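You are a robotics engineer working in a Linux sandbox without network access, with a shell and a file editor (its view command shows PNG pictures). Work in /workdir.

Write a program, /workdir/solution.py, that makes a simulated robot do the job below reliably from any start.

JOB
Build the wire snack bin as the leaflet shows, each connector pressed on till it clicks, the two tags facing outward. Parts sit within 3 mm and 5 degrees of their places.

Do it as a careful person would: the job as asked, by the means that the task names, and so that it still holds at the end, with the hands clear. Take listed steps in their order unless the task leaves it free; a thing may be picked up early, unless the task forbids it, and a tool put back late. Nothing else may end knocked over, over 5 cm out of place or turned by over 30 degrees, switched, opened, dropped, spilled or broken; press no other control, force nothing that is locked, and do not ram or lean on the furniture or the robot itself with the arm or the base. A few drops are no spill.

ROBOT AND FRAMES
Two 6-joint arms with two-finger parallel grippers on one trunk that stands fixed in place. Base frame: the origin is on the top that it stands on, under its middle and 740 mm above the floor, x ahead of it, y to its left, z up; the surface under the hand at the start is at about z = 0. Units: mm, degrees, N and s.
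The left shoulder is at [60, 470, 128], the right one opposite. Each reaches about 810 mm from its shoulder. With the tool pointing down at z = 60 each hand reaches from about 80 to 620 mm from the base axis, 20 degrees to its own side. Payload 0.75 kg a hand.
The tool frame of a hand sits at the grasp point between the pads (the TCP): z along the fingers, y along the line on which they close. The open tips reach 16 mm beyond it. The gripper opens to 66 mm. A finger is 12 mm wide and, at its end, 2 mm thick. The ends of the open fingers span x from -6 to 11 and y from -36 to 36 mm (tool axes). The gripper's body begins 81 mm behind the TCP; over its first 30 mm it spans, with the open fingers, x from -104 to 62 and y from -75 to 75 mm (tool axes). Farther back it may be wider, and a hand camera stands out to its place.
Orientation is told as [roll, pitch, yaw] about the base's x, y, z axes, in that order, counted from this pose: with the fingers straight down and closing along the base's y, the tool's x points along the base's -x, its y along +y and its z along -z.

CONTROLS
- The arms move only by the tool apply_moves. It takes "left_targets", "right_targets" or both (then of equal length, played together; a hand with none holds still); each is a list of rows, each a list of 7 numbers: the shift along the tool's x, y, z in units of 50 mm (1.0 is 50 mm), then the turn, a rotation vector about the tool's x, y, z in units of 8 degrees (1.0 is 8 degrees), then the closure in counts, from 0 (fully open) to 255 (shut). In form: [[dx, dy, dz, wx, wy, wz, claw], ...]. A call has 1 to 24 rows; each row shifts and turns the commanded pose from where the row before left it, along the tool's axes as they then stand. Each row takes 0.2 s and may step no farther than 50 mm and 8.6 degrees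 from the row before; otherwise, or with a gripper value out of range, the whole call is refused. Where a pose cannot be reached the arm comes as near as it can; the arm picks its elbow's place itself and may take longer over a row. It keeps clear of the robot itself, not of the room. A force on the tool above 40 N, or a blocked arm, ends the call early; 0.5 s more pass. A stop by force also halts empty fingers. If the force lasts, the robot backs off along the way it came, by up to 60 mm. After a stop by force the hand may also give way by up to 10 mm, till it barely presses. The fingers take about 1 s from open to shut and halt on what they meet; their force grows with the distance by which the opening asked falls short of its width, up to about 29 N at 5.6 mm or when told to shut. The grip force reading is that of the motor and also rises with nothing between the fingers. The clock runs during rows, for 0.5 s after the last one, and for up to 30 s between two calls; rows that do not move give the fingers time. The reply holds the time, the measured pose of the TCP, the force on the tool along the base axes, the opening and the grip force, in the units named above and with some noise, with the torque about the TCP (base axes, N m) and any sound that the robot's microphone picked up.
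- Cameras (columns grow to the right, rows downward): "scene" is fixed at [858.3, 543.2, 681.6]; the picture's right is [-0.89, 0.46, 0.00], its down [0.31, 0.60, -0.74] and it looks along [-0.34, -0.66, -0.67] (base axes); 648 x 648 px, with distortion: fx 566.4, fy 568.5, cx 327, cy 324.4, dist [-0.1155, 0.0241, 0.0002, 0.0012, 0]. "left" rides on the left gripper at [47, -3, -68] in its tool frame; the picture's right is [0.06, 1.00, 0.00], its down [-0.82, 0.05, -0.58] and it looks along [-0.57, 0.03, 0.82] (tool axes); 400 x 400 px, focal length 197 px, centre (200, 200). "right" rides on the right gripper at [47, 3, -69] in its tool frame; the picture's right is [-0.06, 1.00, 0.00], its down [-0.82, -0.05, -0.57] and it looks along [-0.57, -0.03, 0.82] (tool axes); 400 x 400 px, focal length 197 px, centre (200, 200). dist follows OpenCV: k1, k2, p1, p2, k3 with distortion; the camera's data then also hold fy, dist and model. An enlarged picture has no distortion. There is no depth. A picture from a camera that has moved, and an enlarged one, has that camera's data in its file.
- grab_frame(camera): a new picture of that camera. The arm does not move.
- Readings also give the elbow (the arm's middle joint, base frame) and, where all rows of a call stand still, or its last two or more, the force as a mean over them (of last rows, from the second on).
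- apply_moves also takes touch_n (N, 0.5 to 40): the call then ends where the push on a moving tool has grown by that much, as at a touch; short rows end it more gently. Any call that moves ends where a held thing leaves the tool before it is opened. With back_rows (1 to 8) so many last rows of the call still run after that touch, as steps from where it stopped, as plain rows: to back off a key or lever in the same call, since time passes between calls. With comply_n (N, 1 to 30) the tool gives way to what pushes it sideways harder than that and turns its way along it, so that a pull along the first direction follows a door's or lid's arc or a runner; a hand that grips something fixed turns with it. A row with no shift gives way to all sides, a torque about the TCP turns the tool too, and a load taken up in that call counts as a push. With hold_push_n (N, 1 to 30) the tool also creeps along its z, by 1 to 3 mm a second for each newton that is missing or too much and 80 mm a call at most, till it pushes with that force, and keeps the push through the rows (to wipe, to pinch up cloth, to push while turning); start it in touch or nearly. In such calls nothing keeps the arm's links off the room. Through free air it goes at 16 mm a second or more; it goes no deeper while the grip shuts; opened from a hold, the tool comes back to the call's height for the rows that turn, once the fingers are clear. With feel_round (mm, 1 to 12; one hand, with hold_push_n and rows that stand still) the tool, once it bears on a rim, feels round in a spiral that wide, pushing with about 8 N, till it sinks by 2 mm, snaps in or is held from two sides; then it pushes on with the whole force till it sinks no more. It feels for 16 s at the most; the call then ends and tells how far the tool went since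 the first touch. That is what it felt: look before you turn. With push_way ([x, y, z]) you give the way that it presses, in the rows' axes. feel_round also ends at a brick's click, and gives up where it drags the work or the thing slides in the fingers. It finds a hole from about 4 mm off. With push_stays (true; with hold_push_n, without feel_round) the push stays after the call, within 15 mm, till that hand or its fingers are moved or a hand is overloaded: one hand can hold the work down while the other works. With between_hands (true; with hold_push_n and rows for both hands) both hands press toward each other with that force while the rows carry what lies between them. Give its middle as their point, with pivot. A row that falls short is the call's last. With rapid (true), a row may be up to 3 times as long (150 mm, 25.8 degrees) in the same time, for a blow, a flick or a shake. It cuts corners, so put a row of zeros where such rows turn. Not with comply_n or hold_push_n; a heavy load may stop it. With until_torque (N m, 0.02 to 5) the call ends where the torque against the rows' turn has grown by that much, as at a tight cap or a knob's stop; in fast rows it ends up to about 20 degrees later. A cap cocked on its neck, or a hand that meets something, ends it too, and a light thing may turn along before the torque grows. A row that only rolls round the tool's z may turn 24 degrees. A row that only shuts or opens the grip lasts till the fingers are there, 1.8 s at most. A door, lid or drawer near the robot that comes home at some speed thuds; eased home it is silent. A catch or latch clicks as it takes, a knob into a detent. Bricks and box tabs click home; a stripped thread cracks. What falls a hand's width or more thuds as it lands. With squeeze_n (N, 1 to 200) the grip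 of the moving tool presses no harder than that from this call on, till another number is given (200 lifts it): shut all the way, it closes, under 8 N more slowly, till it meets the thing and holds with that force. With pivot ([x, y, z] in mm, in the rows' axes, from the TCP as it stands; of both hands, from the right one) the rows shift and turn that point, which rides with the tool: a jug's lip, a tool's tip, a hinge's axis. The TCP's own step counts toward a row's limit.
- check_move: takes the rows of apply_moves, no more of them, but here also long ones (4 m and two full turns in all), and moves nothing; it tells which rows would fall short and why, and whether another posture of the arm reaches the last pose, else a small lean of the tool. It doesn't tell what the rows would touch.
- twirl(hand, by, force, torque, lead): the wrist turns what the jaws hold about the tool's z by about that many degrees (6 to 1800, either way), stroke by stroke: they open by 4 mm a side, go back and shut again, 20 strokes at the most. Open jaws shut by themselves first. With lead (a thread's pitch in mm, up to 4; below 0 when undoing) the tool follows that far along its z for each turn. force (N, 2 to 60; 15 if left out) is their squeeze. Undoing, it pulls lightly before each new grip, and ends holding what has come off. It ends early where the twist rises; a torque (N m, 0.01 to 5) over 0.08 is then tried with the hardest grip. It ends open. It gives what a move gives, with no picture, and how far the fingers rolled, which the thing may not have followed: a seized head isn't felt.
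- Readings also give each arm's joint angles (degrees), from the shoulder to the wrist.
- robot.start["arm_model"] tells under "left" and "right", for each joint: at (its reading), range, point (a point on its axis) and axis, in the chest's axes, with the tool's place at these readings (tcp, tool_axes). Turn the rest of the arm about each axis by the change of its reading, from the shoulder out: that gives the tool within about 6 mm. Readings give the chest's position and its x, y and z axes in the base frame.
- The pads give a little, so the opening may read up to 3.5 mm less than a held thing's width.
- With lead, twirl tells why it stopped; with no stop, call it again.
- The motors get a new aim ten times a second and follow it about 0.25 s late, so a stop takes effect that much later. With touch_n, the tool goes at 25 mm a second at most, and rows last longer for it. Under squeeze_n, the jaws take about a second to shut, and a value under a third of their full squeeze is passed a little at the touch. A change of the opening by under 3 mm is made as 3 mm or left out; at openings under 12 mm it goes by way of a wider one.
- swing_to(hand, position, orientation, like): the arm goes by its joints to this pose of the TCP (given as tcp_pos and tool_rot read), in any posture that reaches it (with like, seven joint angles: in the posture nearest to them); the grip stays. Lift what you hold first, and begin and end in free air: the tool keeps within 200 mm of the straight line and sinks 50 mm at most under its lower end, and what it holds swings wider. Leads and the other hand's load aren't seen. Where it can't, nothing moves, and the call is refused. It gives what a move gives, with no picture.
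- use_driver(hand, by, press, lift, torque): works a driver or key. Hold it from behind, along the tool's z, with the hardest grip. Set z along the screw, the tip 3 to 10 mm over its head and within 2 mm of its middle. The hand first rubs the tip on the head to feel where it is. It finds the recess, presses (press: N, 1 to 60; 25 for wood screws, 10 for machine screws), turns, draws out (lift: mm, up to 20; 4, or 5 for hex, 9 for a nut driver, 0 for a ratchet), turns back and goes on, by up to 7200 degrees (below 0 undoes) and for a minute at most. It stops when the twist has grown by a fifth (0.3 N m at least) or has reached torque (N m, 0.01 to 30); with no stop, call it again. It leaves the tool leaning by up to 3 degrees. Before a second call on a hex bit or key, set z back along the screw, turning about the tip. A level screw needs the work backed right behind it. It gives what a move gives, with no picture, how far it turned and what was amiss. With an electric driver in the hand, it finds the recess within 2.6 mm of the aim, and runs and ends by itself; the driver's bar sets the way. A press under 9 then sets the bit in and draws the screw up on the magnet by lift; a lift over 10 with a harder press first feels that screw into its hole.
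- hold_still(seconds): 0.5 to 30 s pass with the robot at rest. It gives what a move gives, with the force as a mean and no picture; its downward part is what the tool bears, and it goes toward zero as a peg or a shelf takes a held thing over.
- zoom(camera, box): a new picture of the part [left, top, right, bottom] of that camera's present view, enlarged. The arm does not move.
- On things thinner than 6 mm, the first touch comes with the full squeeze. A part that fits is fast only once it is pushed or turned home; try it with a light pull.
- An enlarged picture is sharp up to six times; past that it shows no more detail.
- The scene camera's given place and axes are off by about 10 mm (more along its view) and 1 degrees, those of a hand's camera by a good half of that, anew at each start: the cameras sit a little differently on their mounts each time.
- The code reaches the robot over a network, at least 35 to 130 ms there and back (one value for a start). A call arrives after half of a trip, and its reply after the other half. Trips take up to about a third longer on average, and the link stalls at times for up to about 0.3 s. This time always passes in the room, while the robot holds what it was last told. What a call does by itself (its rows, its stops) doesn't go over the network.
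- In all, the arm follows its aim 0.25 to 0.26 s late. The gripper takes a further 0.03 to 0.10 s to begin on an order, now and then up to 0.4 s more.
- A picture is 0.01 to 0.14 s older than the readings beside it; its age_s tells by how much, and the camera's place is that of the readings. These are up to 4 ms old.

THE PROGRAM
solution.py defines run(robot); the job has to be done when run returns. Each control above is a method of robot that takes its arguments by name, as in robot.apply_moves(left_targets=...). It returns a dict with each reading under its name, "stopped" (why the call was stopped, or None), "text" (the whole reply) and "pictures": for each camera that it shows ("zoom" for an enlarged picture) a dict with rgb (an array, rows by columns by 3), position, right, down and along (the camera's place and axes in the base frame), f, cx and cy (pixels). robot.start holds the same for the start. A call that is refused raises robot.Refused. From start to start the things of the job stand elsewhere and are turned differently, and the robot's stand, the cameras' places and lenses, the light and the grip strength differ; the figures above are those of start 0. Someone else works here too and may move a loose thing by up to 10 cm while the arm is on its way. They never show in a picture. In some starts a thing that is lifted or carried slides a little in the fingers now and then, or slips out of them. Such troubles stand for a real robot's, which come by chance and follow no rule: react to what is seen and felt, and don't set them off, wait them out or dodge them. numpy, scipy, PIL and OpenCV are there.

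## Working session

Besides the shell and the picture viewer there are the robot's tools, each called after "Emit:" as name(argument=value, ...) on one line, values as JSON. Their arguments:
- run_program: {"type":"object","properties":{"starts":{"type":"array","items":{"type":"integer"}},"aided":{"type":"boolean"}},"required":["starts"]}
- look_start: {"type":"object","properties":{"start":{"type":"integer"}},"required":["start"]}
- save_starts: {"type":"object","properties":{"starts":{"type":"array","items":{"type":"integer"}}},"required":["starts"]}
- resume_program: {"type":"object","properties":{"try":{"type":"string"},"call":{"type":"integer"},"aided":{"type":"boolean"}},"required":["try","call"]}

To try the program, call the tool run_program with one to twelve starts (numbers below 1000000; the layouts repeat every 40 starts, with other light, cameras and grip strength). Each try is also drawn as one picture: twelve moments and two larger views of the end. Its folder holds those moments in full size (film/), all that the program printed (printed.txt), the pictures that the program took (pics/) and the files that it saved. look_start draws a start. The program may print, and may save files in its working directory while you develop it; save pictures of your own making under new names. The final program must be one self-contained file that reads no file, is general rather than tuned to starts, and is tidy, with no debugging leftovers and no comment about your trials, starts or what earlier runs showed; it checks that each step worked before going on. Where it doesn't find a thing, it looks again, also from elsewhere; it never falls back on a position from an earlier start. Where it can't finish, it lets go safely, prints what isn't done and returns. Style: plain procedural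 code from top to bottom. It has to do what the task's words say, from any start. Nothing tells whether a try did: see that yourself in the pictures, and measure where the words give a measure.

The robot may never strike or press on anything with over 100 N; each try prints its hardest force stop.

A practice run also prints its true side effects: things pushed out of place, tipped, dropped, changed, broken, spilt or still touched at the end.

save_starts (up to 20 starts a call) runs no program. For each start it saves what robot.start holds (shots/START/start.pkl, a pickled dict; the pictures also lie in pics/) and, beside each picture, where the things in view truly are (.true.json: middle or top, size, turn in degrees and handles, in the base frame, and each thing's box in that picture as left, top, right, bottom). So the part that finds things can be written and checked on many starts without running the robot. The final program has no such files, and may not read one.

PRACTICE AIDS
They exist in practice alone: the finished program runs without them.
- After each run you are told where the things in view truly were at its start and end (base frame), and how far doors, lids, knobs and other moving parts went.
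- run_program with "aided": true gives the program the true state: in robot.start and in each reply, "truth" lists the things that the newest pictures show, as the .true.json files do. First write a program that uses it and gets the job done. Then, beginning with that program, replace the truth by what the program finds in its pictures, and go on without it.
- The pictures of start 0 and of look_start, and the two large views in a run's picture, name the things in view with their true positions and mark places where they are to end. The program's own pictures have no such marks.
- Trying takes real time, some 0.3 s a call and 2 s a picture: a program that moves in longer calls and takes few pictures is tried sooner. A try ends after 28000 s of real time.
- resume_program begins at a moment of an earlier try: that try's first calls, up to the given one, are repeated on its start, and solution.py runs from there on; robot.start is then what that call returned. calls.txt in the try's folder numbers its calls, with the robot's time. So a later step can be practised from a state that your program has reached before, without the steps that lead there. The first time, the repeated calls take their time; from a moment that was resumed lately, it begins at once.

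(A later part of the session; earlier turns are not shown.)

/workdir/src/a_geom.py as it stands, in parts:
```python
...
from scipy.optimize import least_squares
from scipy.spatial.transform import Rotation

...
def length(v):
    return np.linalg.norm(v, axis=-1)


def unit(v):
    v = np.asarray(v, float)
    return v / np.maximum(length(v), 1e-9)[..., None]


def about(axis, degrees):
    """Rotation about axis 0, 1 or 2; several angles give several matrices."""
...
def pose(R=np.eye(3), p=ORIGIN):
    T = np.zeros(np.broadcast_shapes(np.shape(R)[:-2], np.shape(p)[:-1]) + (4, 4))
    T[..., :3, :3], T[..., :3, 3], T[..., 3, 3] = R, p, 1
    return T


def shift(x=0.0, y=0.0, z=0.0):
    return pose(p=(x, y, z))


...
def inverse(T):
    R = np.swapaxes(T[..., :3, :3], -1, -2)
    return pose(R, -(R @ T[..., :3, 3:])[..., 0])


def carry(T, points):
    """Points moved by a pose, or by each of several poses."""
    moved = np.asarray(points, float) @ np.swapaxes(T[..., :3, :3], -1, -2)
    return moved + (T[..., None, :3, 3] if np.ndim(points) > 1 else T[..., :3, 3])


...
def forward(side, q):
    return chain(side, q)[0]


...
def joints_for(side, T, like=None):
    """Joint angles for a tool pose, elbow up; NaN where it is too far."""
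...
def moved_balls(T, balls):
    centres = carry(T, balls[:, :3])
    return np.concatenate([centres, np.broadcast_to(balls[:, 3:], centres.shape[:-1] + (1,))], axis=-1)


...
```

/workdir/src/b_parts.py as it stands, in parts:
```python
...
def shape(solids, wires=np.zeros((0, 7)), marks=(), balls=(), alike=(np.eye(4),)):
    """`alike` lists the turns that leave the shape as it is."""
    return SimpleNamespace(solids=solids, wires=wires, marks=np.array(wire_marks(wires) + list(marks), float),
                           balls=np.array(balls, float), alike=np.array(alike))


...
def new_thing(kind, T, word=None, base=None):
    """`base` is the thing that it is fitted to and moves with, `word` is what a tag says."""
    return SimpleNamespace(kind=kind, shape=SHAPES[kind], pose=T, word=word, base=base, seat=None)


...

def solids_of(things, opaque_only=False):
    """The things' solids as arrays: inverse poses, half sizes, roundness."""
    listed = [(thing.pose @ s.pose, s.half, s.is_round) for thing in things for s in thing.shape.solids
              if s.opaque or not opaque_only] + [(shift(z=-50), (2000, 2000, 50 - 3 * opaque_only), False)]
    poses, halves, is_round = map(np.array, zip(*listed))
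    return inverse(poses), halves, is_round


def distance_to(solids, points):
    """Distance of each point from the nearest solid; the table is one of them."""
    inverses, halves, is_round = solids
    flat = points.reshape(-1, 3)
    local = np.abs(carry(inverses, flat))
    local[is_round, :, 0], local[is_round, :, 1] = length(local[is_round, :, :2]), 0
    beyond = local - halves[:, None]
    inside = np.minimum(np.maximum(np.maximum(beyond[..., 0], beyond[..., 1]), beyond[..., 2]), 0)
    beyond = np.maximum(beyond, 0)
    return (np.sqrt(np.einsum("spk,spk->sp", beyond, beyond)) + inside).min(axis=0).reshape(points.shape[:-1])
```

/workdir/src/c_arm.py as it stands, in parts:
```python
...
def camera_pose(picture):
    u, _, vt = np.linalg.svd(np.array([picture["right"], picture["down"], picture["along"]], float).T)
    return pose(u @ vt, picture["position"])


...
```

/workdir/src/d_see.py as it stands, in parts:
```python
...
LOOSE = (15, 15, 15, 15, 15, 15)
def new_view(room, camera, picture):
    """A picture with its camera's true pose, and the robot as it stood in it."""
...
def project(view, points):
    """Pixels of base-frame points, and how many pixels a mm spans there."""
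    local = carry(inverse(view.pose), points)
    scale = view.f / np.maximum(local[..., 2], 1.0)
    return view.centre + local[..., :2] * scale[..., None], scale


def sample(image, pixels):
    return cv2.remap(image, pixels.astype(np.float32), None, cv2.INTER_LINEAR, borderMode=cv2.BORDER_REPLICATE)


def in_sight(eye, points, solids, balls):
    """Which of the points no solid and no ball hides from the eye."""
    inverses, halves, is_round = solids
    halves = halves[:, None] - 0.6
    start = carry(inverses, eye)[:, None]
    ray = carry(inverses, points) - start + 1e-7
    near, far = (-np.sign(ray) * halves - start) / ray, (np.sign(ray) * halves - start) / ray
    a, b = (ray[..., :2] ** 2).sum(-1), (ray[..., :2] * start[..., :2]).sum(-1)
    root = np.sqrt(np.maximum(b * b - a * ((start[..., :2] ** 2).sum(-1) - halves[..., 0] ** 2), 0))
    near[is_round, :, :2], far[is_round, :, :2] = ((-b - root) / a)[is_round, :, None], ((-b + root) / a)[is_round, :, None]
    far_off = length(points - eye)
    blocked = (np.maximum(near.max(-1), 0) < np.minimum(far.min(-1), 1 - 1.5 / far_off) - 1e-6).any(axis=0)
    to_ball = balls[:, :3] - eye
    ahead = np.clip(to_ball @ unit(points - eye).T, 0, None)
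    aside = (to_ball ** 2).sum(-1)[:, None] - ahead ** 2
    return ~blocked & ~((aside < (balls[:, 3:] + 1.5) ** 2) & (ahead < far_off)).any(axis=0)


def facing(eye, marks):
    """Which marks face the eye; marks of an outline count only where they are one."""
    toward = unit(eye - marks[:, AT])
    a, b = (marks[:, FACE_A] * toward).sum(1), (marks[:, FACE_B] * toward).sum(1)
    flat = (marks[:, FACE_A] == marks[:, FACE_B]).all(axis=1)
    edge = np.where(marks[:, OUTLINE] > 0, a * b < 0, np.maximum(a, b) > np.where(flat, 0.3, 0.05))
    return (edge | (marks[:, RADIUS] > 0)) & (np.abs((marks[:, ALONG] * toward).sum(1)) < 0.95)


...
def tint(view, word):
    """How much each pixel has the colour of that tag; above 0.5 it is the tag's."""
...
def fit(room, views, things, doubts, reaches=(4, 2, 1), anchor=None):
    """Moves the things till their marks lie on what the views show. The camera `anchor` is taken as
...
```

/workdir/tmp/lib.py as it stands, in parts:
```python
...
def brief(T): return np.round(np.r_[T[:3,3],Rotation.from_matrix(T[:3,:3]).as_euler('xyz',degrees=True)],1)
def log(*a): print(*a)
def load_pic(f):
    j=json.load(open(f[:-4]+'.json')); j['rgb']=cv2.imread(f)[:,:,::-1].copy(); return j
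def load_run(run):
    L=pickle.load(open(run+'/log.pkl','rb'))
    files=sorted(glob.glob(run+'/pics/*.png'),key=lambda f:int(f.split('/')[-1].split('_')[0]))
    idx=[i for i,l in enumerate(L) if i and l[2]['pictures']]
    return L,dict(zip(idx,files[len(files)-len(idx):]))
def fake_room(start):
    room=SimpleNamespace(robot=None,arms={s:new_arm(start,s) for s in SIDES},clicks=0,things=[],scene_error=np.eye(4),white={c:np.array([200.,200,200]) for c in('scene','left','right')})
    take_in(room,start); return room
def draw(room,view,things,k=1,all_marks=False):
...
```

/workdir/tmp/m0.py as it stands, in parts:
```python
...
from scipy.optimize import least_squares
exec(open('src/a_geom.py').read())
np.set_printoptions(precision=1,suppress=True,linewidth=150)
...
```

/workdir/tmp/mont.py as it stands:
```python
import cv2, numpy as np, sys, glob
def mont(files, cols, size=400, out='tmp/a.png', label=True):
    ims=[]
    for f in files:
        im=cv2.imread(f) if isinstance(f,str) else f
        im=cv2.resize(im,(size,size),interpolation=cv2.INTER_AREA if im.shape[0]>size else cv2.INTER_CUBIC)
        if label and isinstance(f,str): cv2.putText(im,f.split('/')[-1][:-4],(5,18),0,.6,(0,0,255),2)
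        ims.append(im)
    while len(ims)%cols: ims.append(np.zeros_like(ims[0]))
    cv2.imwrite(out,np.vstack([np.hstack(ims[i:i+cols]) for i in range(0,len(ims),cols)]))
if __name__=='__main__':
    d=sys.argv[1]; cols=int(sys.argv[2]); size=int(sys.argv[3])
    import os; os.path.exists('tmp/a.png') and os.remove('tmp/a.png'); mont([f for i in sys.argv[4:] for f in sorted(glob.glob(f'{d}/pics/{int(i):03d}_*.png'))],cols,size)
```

View /workdir/tmp/sheet_a.png

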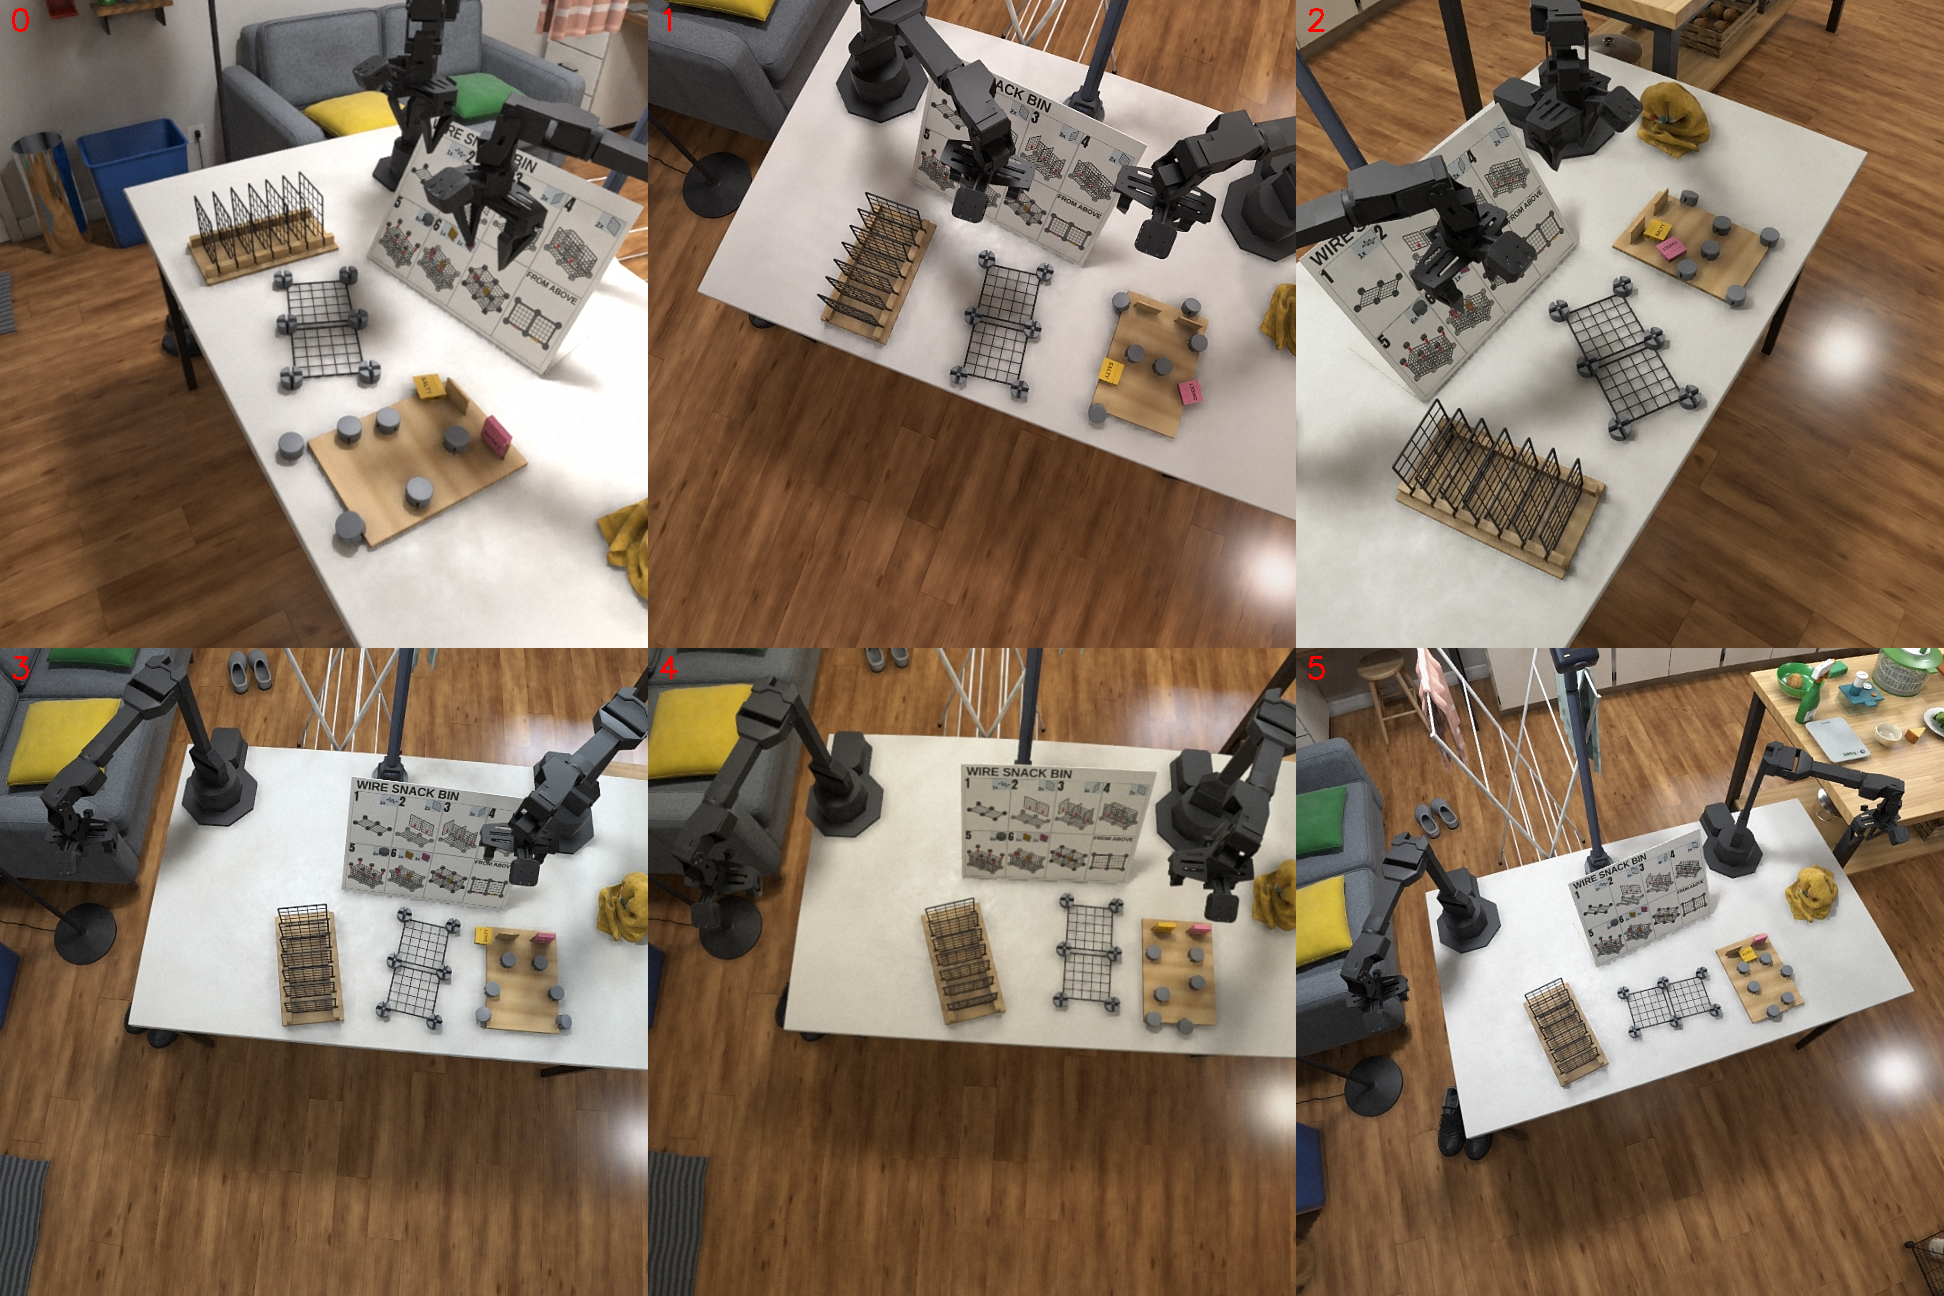

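```bash
cd /workdir && python3 -c "
import json,numpy as np,glob
for s in range(20):
    T={}
    L=[]
    for f in sorted(glob.glob(f'shots/{s}/pics/*.true.json')):
        for t in json.load(open(f))['things']:
            k=(t['name'],tuple(t.get('centre',[])))
            if k not in T: T[k]=t; L.append(t)
    if s==0: print([t['name'] for t in L]); print(L[0])
    def g(n): return [t for t in L if n in t['name']]
    def b(t): return '(%d,%d,%d|%d,%d)'%(*t['centre'],t['yaw'],t.get('tilt',0))
    G=sorted(g('wire grid'),key=lambda t:t['centre'][0])
    print(s,'F',b(g('floor')[0]),'G',b(G[0]),b(G[-1]),'T',*[b(t) for t in g('tag')]); print('     C',*[b(t) for t in g('connector')])
"
```

```text
['wire bin floor', 'wire grid', 'wire grid', 'wire grid', 'wire grid', 'wire grid', 'wire grid', 'wire grid', 'sweet tag', 'salty tag', 'slotted connector', 'slotted connector', 'slotted connector', 'slotted connector', 'slotted connector', 'slotted connector']
{'name': 'wire bin floor', 'centre': [519.0, -90.0, 10.0], 'size': [286.0, 161.0, 20.0], 'yaw': -112.0, 'tilt': 0, 'foot_top_z': [0.0, 20.0], 'box': [0, 129, 180, 259]}
0 F (519,-90,10|-112,0) G (410,-352,67|88,0) (632,-361,67|88,0) T (425,255,36|90,0) (444,123,14|73,90)
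     C (678,118,10|148,0) (666,268,16|-68,20) (594,137,19|58,0) (563,269,19|-129,0) (537,150,19|-177,0) (469,224,19|-132,0)
1 F (506,-3,10|-172,0) G (383,-285,67|90,0) (605,-286,67|90,0) T (507,401,14|-148,90) (524,235,14|-1,90)
     C (336,354,16|-99,23) (612,236,17|-48,25) (473,270,19|136,0) (378,212,16|-5,24) (478,331,19|-105,0) (406,387,19|-81,0)
2 F (492,25,10|148,0) G (361,-295,67|99,0) (580,-258,67|99,0) T (450,267,14|-112,90) (404,294,14|96,90)
     C (604,231,19|-172,0) (596,394,19|25,0) (501,236,19|82,0) (515,302,19|-92,0) (504,371,19|89,0) (412,406,16|177,24)
3 F (518,102,10|-9,0) G (432,-188,67|101,0) (650,-148,67|101,0) T (425,405,36|90,0) (422,262,6|177,92)
     C (625,261,16|-9,22) (627,457,17|27,25) (562,280,19|-168,0) (558,439,19|144,0) (485,320,19|-170,0) (485,400,19|-145,0)
4 F (440,185,10|-2,0) G (377,-155,67|107,0) (590,-91,67|107,0) T (375,455,36|90,0) (375,365,36|90,0)
     C (599,339,19|11,0) (612,419,17|35,25) (538,361,19|-97,0) (505,450,19|165,0) (436,342,19|169,0) (435,450,19|-145,0)
5 F (518,65,10|-93,0) G (405,-278,67|100,0) (624,-240,67|100,0) T (421,400,36|94,0) (449,351,14|-83,90)
     C (645,348,19|57,0) (621,408,19|119,0) (556,324,19|144,0) (539,445,19|-105,0) (487,319,19|-167,0) (481,399,19|-141,0)
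6 F (415,-16,10|100,0) G (359,-271,67|82,0) (579,-301,67|82,0) T (371,344,36|94,0) (377,254,36|94,0)
     C (615,230,16|-1,24) (590,358,19|-28,0) (502,222,19|-44,0) (501,347,19|169,0) (424,232,19|16,0) (431,343,19|-141,0)
7 F (478,51,10|-162,0) G (367,-195,67|89,0) (589,-199,67|89,0) T (375,355,36|90,0) (420,418,6|6,92)
     C (585,231,19|-86,0) (352,237,19|134,0) (504,232,19|107,0) (502,329,19|79,0) (424,274,19|20,0) (435,350,19|-145,0)
8 F (572,91,10|90,0) G (426,-254,67|106,0) (639,-191,67|106,0) T (518,464,12|-27,109) (446,475,6|-55,91)
     C (642,339,19|176,0) (621,395,19|112,0) (556,287,19|111,0) (548,376,19|-158,0) (493,291,19|-6,0) (482,401,19|-148,0)
9 F (471,11,10|-173,0) G (364,-235,67|100,0) (583,-197,67|100,0) T (375,355,36|90,0) (415,212,12|-172,107)
     C (613,252,16|112,23) (613,388,16|117,22) (503,227,19|-100,0) (501,386,19|179,0) (487,293,19|46,0) (415,355,19|-93,0)
10 F (537,94,10|22,0) G (412,-163,67|87,0) (633,-175,67|87,0) T (432,369,30|21,3) (437,314,36|91,0)
     C (662,286,19|-34,0) (653,430,19|102,0) (567,321,19|141,0) (565,401,19|166,0) (494,285,19|151,0) (484,458,16|-27,22)
11 F (469,41,10|-17,0) G (377,-247,67|106,0) (590,-186,67|106,0) T (375,355,36|90,0) (358,210,11|-46,78)
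     C (529,209,16|91,21) (614,385,16|107,22) (505,270,19|140,0) (506,366,19|-157,0) (441,283,19|-137,0) (419,354,19|-129,0)
12 F (513,114,10|-39,0) G (379,-142,67|73,0) (591,-207,67|73,0) T (375,455,36|90,0) (412,318,14|25,90)
     C (586,409,19|82,0) (585,477,19|45,0) (511,461,19|171,0) (455,497,19|-109,0) (435,370,19|-170,0) (428,428,19|-42,0)
13 F (493,71,10|-23,0) G (364,-225,67|83,0) (585,-251,67|83,0) T (417,414,6|-23,92) (375,265,36|90,0)
     C (612,273,16|66,23) (584,376,19|120,0) (505,270,19|140,0) (505,350,19|165,0) (435,270,19|-170,0) (435,350,19|-145,0)
14 F (531,-108,10|-46,0) G (440,-365,67|85,0) (661,-386,67|85,0) T (425,255,36|90,0) (507,105,6|151,91)
     C (650,170,19|-69,0) (398,110,16|113,21) (544,194,19|-3,0) (572,292,19|111,0) (485,170,19|-170,0) (473,258,19|132,0)
15 F (448,116,10|-167,0) G (386,-222,67|97,0) (606,-196,67|97,0) T (375,405,36|90,0) (375,315,36|90,0)
     C (512,461,16|-65,21) (602,348,19|161,0) (517,335,19|-12,0) (505,400,19|165,0) (456,342,19|-18,0) (437,425,19|-171,0)
16 F (507,86,10|171,0) G (422,-203,67|99,0) (641,-168,67|99,0) T (425,405,36|90,0) (425,315,36|90,0)
     C (559,460,16|179,21) (627,435,19|19,0) (563,299,19|-102,0) (555,400,19|165,0) (483,297,19|-71,0) (475,393,19|-151,0)
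17 F (499,43,10|-122,0) G (430,-250,67|90,0) (652,-249,67|90,0) T (458,411,14|95,90) (425,315,36|90,0)
     C (649,281,19|-21,0) (654,365,19|98,0) (555,320,19|140,0) (564,422,19|-153,0) (487,340,19|-81,0) (503,400,19|-69,0)
18 F (515,-6,10|-113,0) G (376,-268,67|87,0) (598,-281,67|87,0) T (375,355,36|90,0) (375,265,36|90,0)
     C (581,234,19|-106,0) (575,350,19|115,0) (505,270,19|140,0) (505,350,19|165,0) (435,270,19|-170,0) (435,350,19|-145,0)
19 F (500,-51,10|-178,0) G (374,-321,67|98,0) (594,-290,67|98,0) T (368,367,36|89,0) (366,277,36|89,0)
     C (595,269,19|37,0) (606,345,16|25,23) (480,246,19|180,0) (486,332,19|22,0) (426,280,19|-171,0) (428,334,19|-83,0)
```

```bash
cd /workdir && ls runs/006_start18/pics | grep png | tr '\n' ' '; ls runs/013_start18/pics | grep png | tr '\n' ' '; python3 tmp/mont.py runs/006_start18 3 500 94 101 109 117 124 131
```

```text
000_left.png 000_right.png 000_scene.png 093_left.png 094_zoom.png 100_left.png 101_zoom.png 108_left.png 109_zoom.png 116_left.png 117_zoom.png 123_left.png 124_zoom.png 130_left.png 131_zoom.png 137_left.png 138_zoom.png 144_zoom.png 145_right.png 147_zoom.png 148_right.png 150_zoom.png 151_right.png 155_zoom.png 157_zoom.png 159_zoom.png 167_left.png 168_right.png 169_scene.png 190_zoom.png 204_zoom.png 207_zoom.png 225_left.png 226_zoom.png 237_zoom.png 246_zoom.png 250_zoom.png 279_zoom.png 
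```

View /workdir/tmp/a.png

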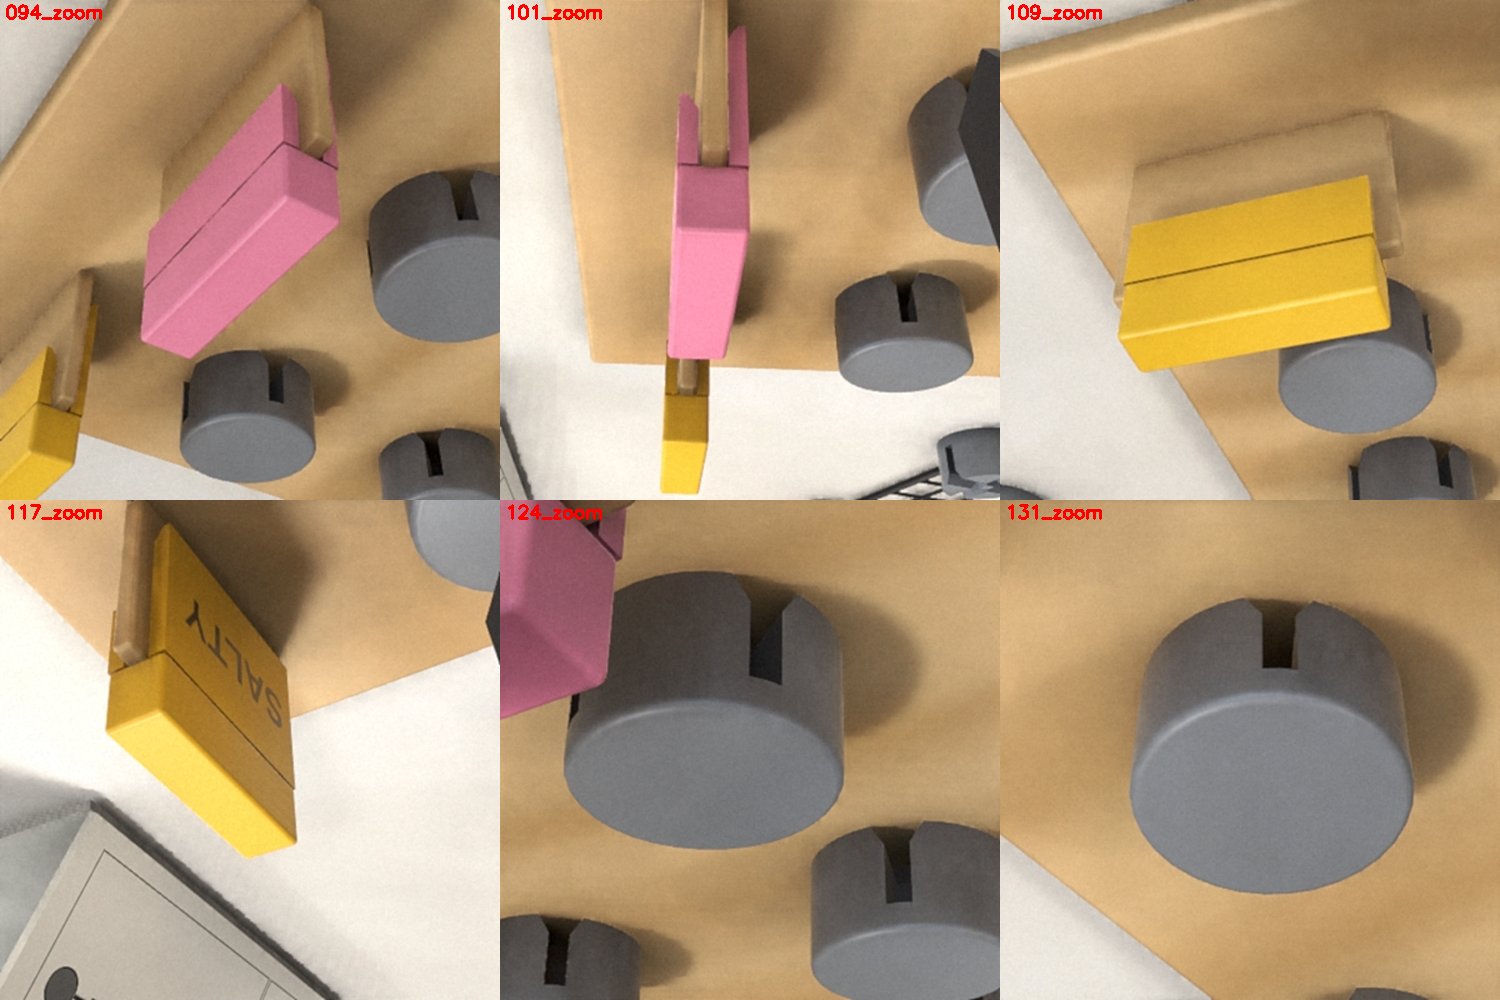

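```bash
cd /workdir && cat > tmp/t2.py <<'EOF'
exec(open('tmp/lib.py').read())
run='runs/006_start18'
L=pickle.load(open(run+'/log.pkl','rb'))
print(len(L),[ (i,l[0]) for i,l in enumerate(L) if l[0] in('zoom',)][:10])
st=pickle.load(open('shots/18/start.pkl','rb')); room=fake_room(st); room.arms['left'].offset=np.array([-1.14, 0.01, -0.2, 3.23, -0.86, 0.])
def vw(n):
    p=load_pic(glob.glob(f'{run}/pics/{n:03d}_*.png')[0]); a=room.arms['left']
    tool=camera_pose(p)@inverse(a.told_mount); a.q=joints_for('left',tool)+a.offset; a.tool=forward('left',a.q)
    return new_view(room,'left',p)
room.white['left']=np.array([225.,223,218])
ims=[]
for n,word,y in ((94,'sweet',355),(101,'sweet',355),(109,'salty',265),(117,'salty',265)):
    v=vw(n); t=new_thing('tag',pose(about(2,90),(375,y,36)),word); room.things=[t]
    m=tint(v,word)>.5
    r=fit(room,[v],[t],[LOOSE],(8,8,4,2,1,1)); print(n,r,brief(t.pose))
    im=draw(room,v,[t],2); ims.append(im)
    ims.append(cv2.cvtColor((tint(v,word)*255).astype(np.uint8),cv2.COLOR_GRAY2BGR))
mont(ims[::2]+ims[1::2],4,480)
EOF
rm -f tmp/a.png; python3 tmp/t2.py
```

```text
136 [(78, 'zoom'), (84, 'zoom'), (91, 'zoom'), (98, 'zoom'), (104, 'zoom'), (110, 'zoom'), (116, 'zoom'), (121, 'zoom'), (124, 'zoom'), (127, 'zoom')]
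94 [(66, np.float64(0.7272727272727273))] [374.9 355.9  35.8  -1.5   0.6  89.6]
101 [(75, np.float64(0.84))] [376.6 359.9  36.1  -0.6  -0.3  90.2]
109 [(76, np.float64(0.6578947368421053))] [374.2 261.4  37.8  -8.8   3.2  86.7]
117 [(69, np.float64(0.7536231884057971))] [379.  268.1  33.4  -0.6  -0.   90.4]
```

View /workdir/tmp/a.png

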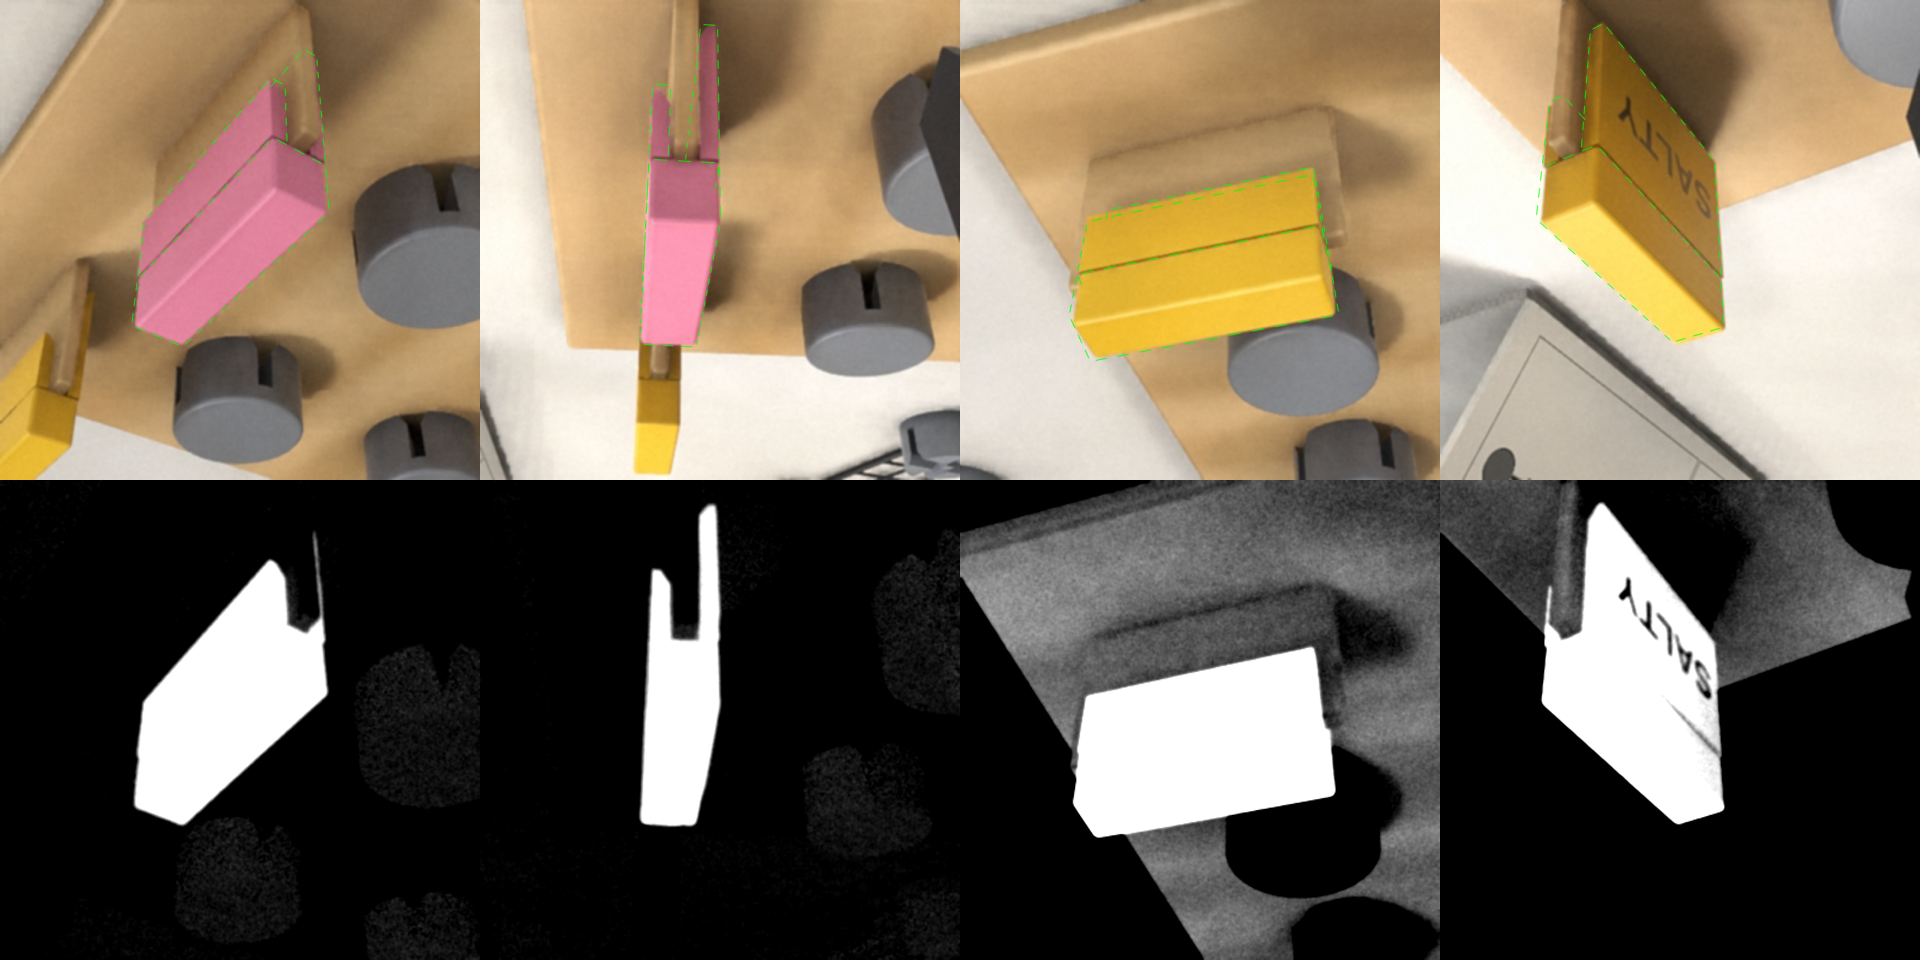

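```bash
cd /workdir && python3 - <<'EOF'
import re
p='src/b_parts.py'; s=open(p).read()
i=s.index('def solids_of')
s=s[:i]+'''def solids_of(things, opaque_only=False):
    """The things' solids as arrays: poses, half sizes, roundness."""
    listed = [(thing.pose @ s.pose, s.half, s.is_round) for thing in things for s in thing.shape.solids
              if s.opaque or not opaque_only]
    return [np.array(column) for column in zip((shift(z=900), (30, 30, 900), True), *listed)]


def gaps(solids, balls, plenty=60.0):
    """The gap between each ball and the nearest solid or the table."""
    flat = balls.reshape(-1, 4)
    gap = np.minimum(flat[:, 2] - flat[:, 3], plenty)
    reach = cdist(solids[0][:, :3, 3], flat[:, :3]) - flat[:, 3]
    for T, half, is_round, away in zip(*solids, reach):
        near = np.flatnonzero(away < np.linalg.norm(half) + gap)
        if len(near):
            local = np.abs((flat[near, :3] - T[:3, 3]) @ T[:3, :3])
            if is_round:
                local[:, 0], local[:, 1] = length(local[:, :2]), 0
            beyond = local - half
            distance = length(np.maximum(beyond, 0)) + np.minimum(beyond.max(axis=1), 0)
            gap[near] = np.minimum(gap[near], distance - flat[near, 3])
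    return gap.reshape(balls.shape[:-1])
'''
s=s.replace('"""The things\' solids as arrays: poses, half sizes, roundness."""','"""The robot\'s post and the things\' solids as arrays: poses, half sizes, roundness."""')
open(p,'w').write(s)
p='src/a_geom.py'; s=open(p).read()
s=s.replace('from scipy.spatial.transform','from scipy.spatial.distance import cdist\nfrom scipy.spatial.transform')
s=s.replace('''    centres = carry(T, balls[:, :3])
    return np.concatenate([centres, np.broadcast_to(balls[:, 3:], centres.shape[:-1] + (1,))], axis=-1)''','''    centres = carry(T, balls[..., :3])
    return np.concatenate([centres, np.broadcast_to(balls[..., 3:], centres.shape[:-1] + (1,))], axis=-1)''')
open(p,'w').write(s)
p='src/d_see.py'; s=open(p).read()
i=s.index('def in_sight'); j=s.index('def facing')
s=s[:i]+'''def depths(solids, eye, rays, shrink=0.0):
    """How far along each ray from the eye each solid begins; infinite where the ray misses it."""
    poses, halves, is_round = solids
    halves = halves[:, None] - shrink
    start, ray = carry(inverse(poses), eye)[:, None], rays @ poses[:, :3, :3] + 1e-9
    near, far = (-np.sign(ray) * halves - start) / ray, (np.sign(ray) * halves - start) / ray
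    start, ray = start[is_round, :, :2], ray[is_round, :, :2]
    a, b = (ray ** 2).sum(-1), (ray * start).sum(-1)
    root = np.sqrt(np.maximum(b * b - a * ((start ** 2).sum(-1) - halves[is_round, :, 0] ** 2), 0))
    near[is_round, :, :2], far[is_round, :, :2] = ((-b - root) / a)[..., None], ((-b + root) / a)[..., None]
    near = np.maximum(np.maximum(near[..., 0], near[..., 1]), np.maximum(near[..., 2], 0))
    return np.where(near + 1e-3 < np.minimum(np.minimum(far[..., 0], far[..., 1]), far[..., 2]), near, np.inf)


def free_sight(eye, rays, solids, balls):
    """How far the eye sees along each ray before a solid or a ball is in the way."""
    to_ball = balls[:, :3] - eye
    ahead = to_ball @ rays.T
    grazed = (ahead > 0) & ((to_ball ** 2).sum(-1)[:, None] - ahead ** 2 < (balls[:, 3:] + 1.5) ** 2)
    return np.minimum(depths(solids, eye, rays, 0.6).min(axis=0), np.where(grazed, ahead, np.inf).min(axis=0))


def in_sight(eye, points, solids, balls):
    return free_sight(eye, unit(points - eye), solids, balls) > length(points - eye) - 1.5


def rays_through(view, pixels):
    local = np.concatenate([(pixels - view.centre) / view.f, np.ones(pixels.shape[:-1] + (1,))], axis=-1)
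    return unit(local) @ view.pose[:3, :3].T


'''+s[j:]
open(p,'w').write(s)
EOF
cat exp/e6.py | head -40
cat > tmp/t3.py <<'EOF'
exec(open('tmp/t2.py').read().split('ims=[]')[0])
v=vw(117); t=new_thing('tag',pose(about(2,90),(375,265,36)),'salty'); room.things=[t]; fit(room,[v],[t],[LOOSE],(8,8,4,2,1,1))
x,z=np.meshgrid(np.arange(-25,25,.1),np.arange(25,-25,-.1)); P=carry(t.pose,np.stack([x,x*0-5.5,z],-1).reshape(-1,3)); px=project(v,P)[0].reshape(500,500,2)
a=sample(v.rgb,px)[:,:,::-1].astype(np.uint8); ink=(sample(tint(v,'salty'),px)<.5)&(abs(x)<21)&(z<8)&(z>-19); print(x[ink].min(),x[ink].max(),z[ink].min(),z[ink].max())
ims=[a]
for s in (2,8,9,10,11,17):
    L,F=load_run(f'runs/014_start{s}'); ims.append(cv2.imread(F[9]))
mont(ims,4,480)
EOF
rm -f tmp/a.png; python3 tmp/t3.py
```

```text
def run(robot):
    room = begin18(robot); L, R = room.arms['left'], room.arms['right']
    try:
        for a in (L, R):
            resync(room, a); up = a.tool.copy(); up[2, 3] = 300; glide(room, a, up)
        B = pose(about_z(-113.45), [513.8, -6.8, 0])
        goj(room, L, look_pose(L, carry(B, [0, -62.5, 60]), -95, 30, 400))
        for k, (gx, gy, sx, tilt) in enumerate(((376, -268, 62.5, 30), (413, -270, -62.5, 40))):
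            G = tool([gx, gy, 123], 87, tilt); R.opening = 22
            goj(room, R, shift(z=150) @ G); glide(room, R, shift(z=25) @ G); settle(room, R, shift(z=25) @ G, -EZ)
            log('ease', ease_to(room, R, G, -EZ, step=8), miss(R, G, np.zeros(3)))
            set_fingers(room, R, 0); log('grip', R.width, miss(R, G, np.zeros(3)))
            grip = inverse(R.tool) @ pose(about_z(87), [gx, gy, 123]); low = carry(grip, [0, 0, -114])
            ease_to(room, R, shift(z=28) @ R.tool, EZ, step=7); glide(room, R, shift(z=160) @ G)
            W = carry(B, [sx, -62.5, 118]); H = pose(about_z(66.55), W) @ inverse(grip)
            goj(room, R, shift(z=150) @ H); glide(room, R, shift(z=24) @ H); settle(room, R, shift(z=24) @ H, -EZ, low)
            r = zoom_scene(room, W - [0, 0, 50], 110); log('hover', miss(R, H, low), truth(r, 'grid', W - [0, 0, 40]), W - [0, 0, 56])
            free = strain(R)
            for i in range(14):
                left = -miss(R, H, low)[2]
                glide(room, R, shift(z=max(left - 2.5, -1)) @ H, rest=2); log('down', miss(R, H, low), apart(R.tool, H)[1], stretch(R, free), R.force, R.slack)
                if np.linalg.norm(stretch(R, free)) > 8: break
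            zoom_at(room, 'left', W - [0, 0, 70], 90)
            if -miss(R, H, low)[2] < 8:
                for f in (8, 12, 16, 20, 20):
                    push(room, R, H, -f * EZ); log('push', f, miss(R, H, low), apart(R.tool, H)[1], R.force, room.clicks)
                    if room.clicks: break
            relax(room, R); set_fingers(room, R, 22); glide(room, R, shift(z=40) @ R.tool); glide(room, R, shift(z=150) @ H)
            r = zoom_scene(room, W - [0, 0, 50], 110); log(truth(r, 'grid', W - [0, 0, 40]), truth(r, 'floor'))
    finally:
        save_log()
136 [(78, 'zoom'), (84, 'zoom'), (91, 'zoom'), (98, 'zoom'), (104, 'zoom'), (110, 'zoom'), (116, 'zoom'), (121, 'zoom'), (124, 'zoom'), (127, 'zoom')]
-18.999999999999915 15.700000000000578 -9.400000000000489 -1.5000000000003766
```

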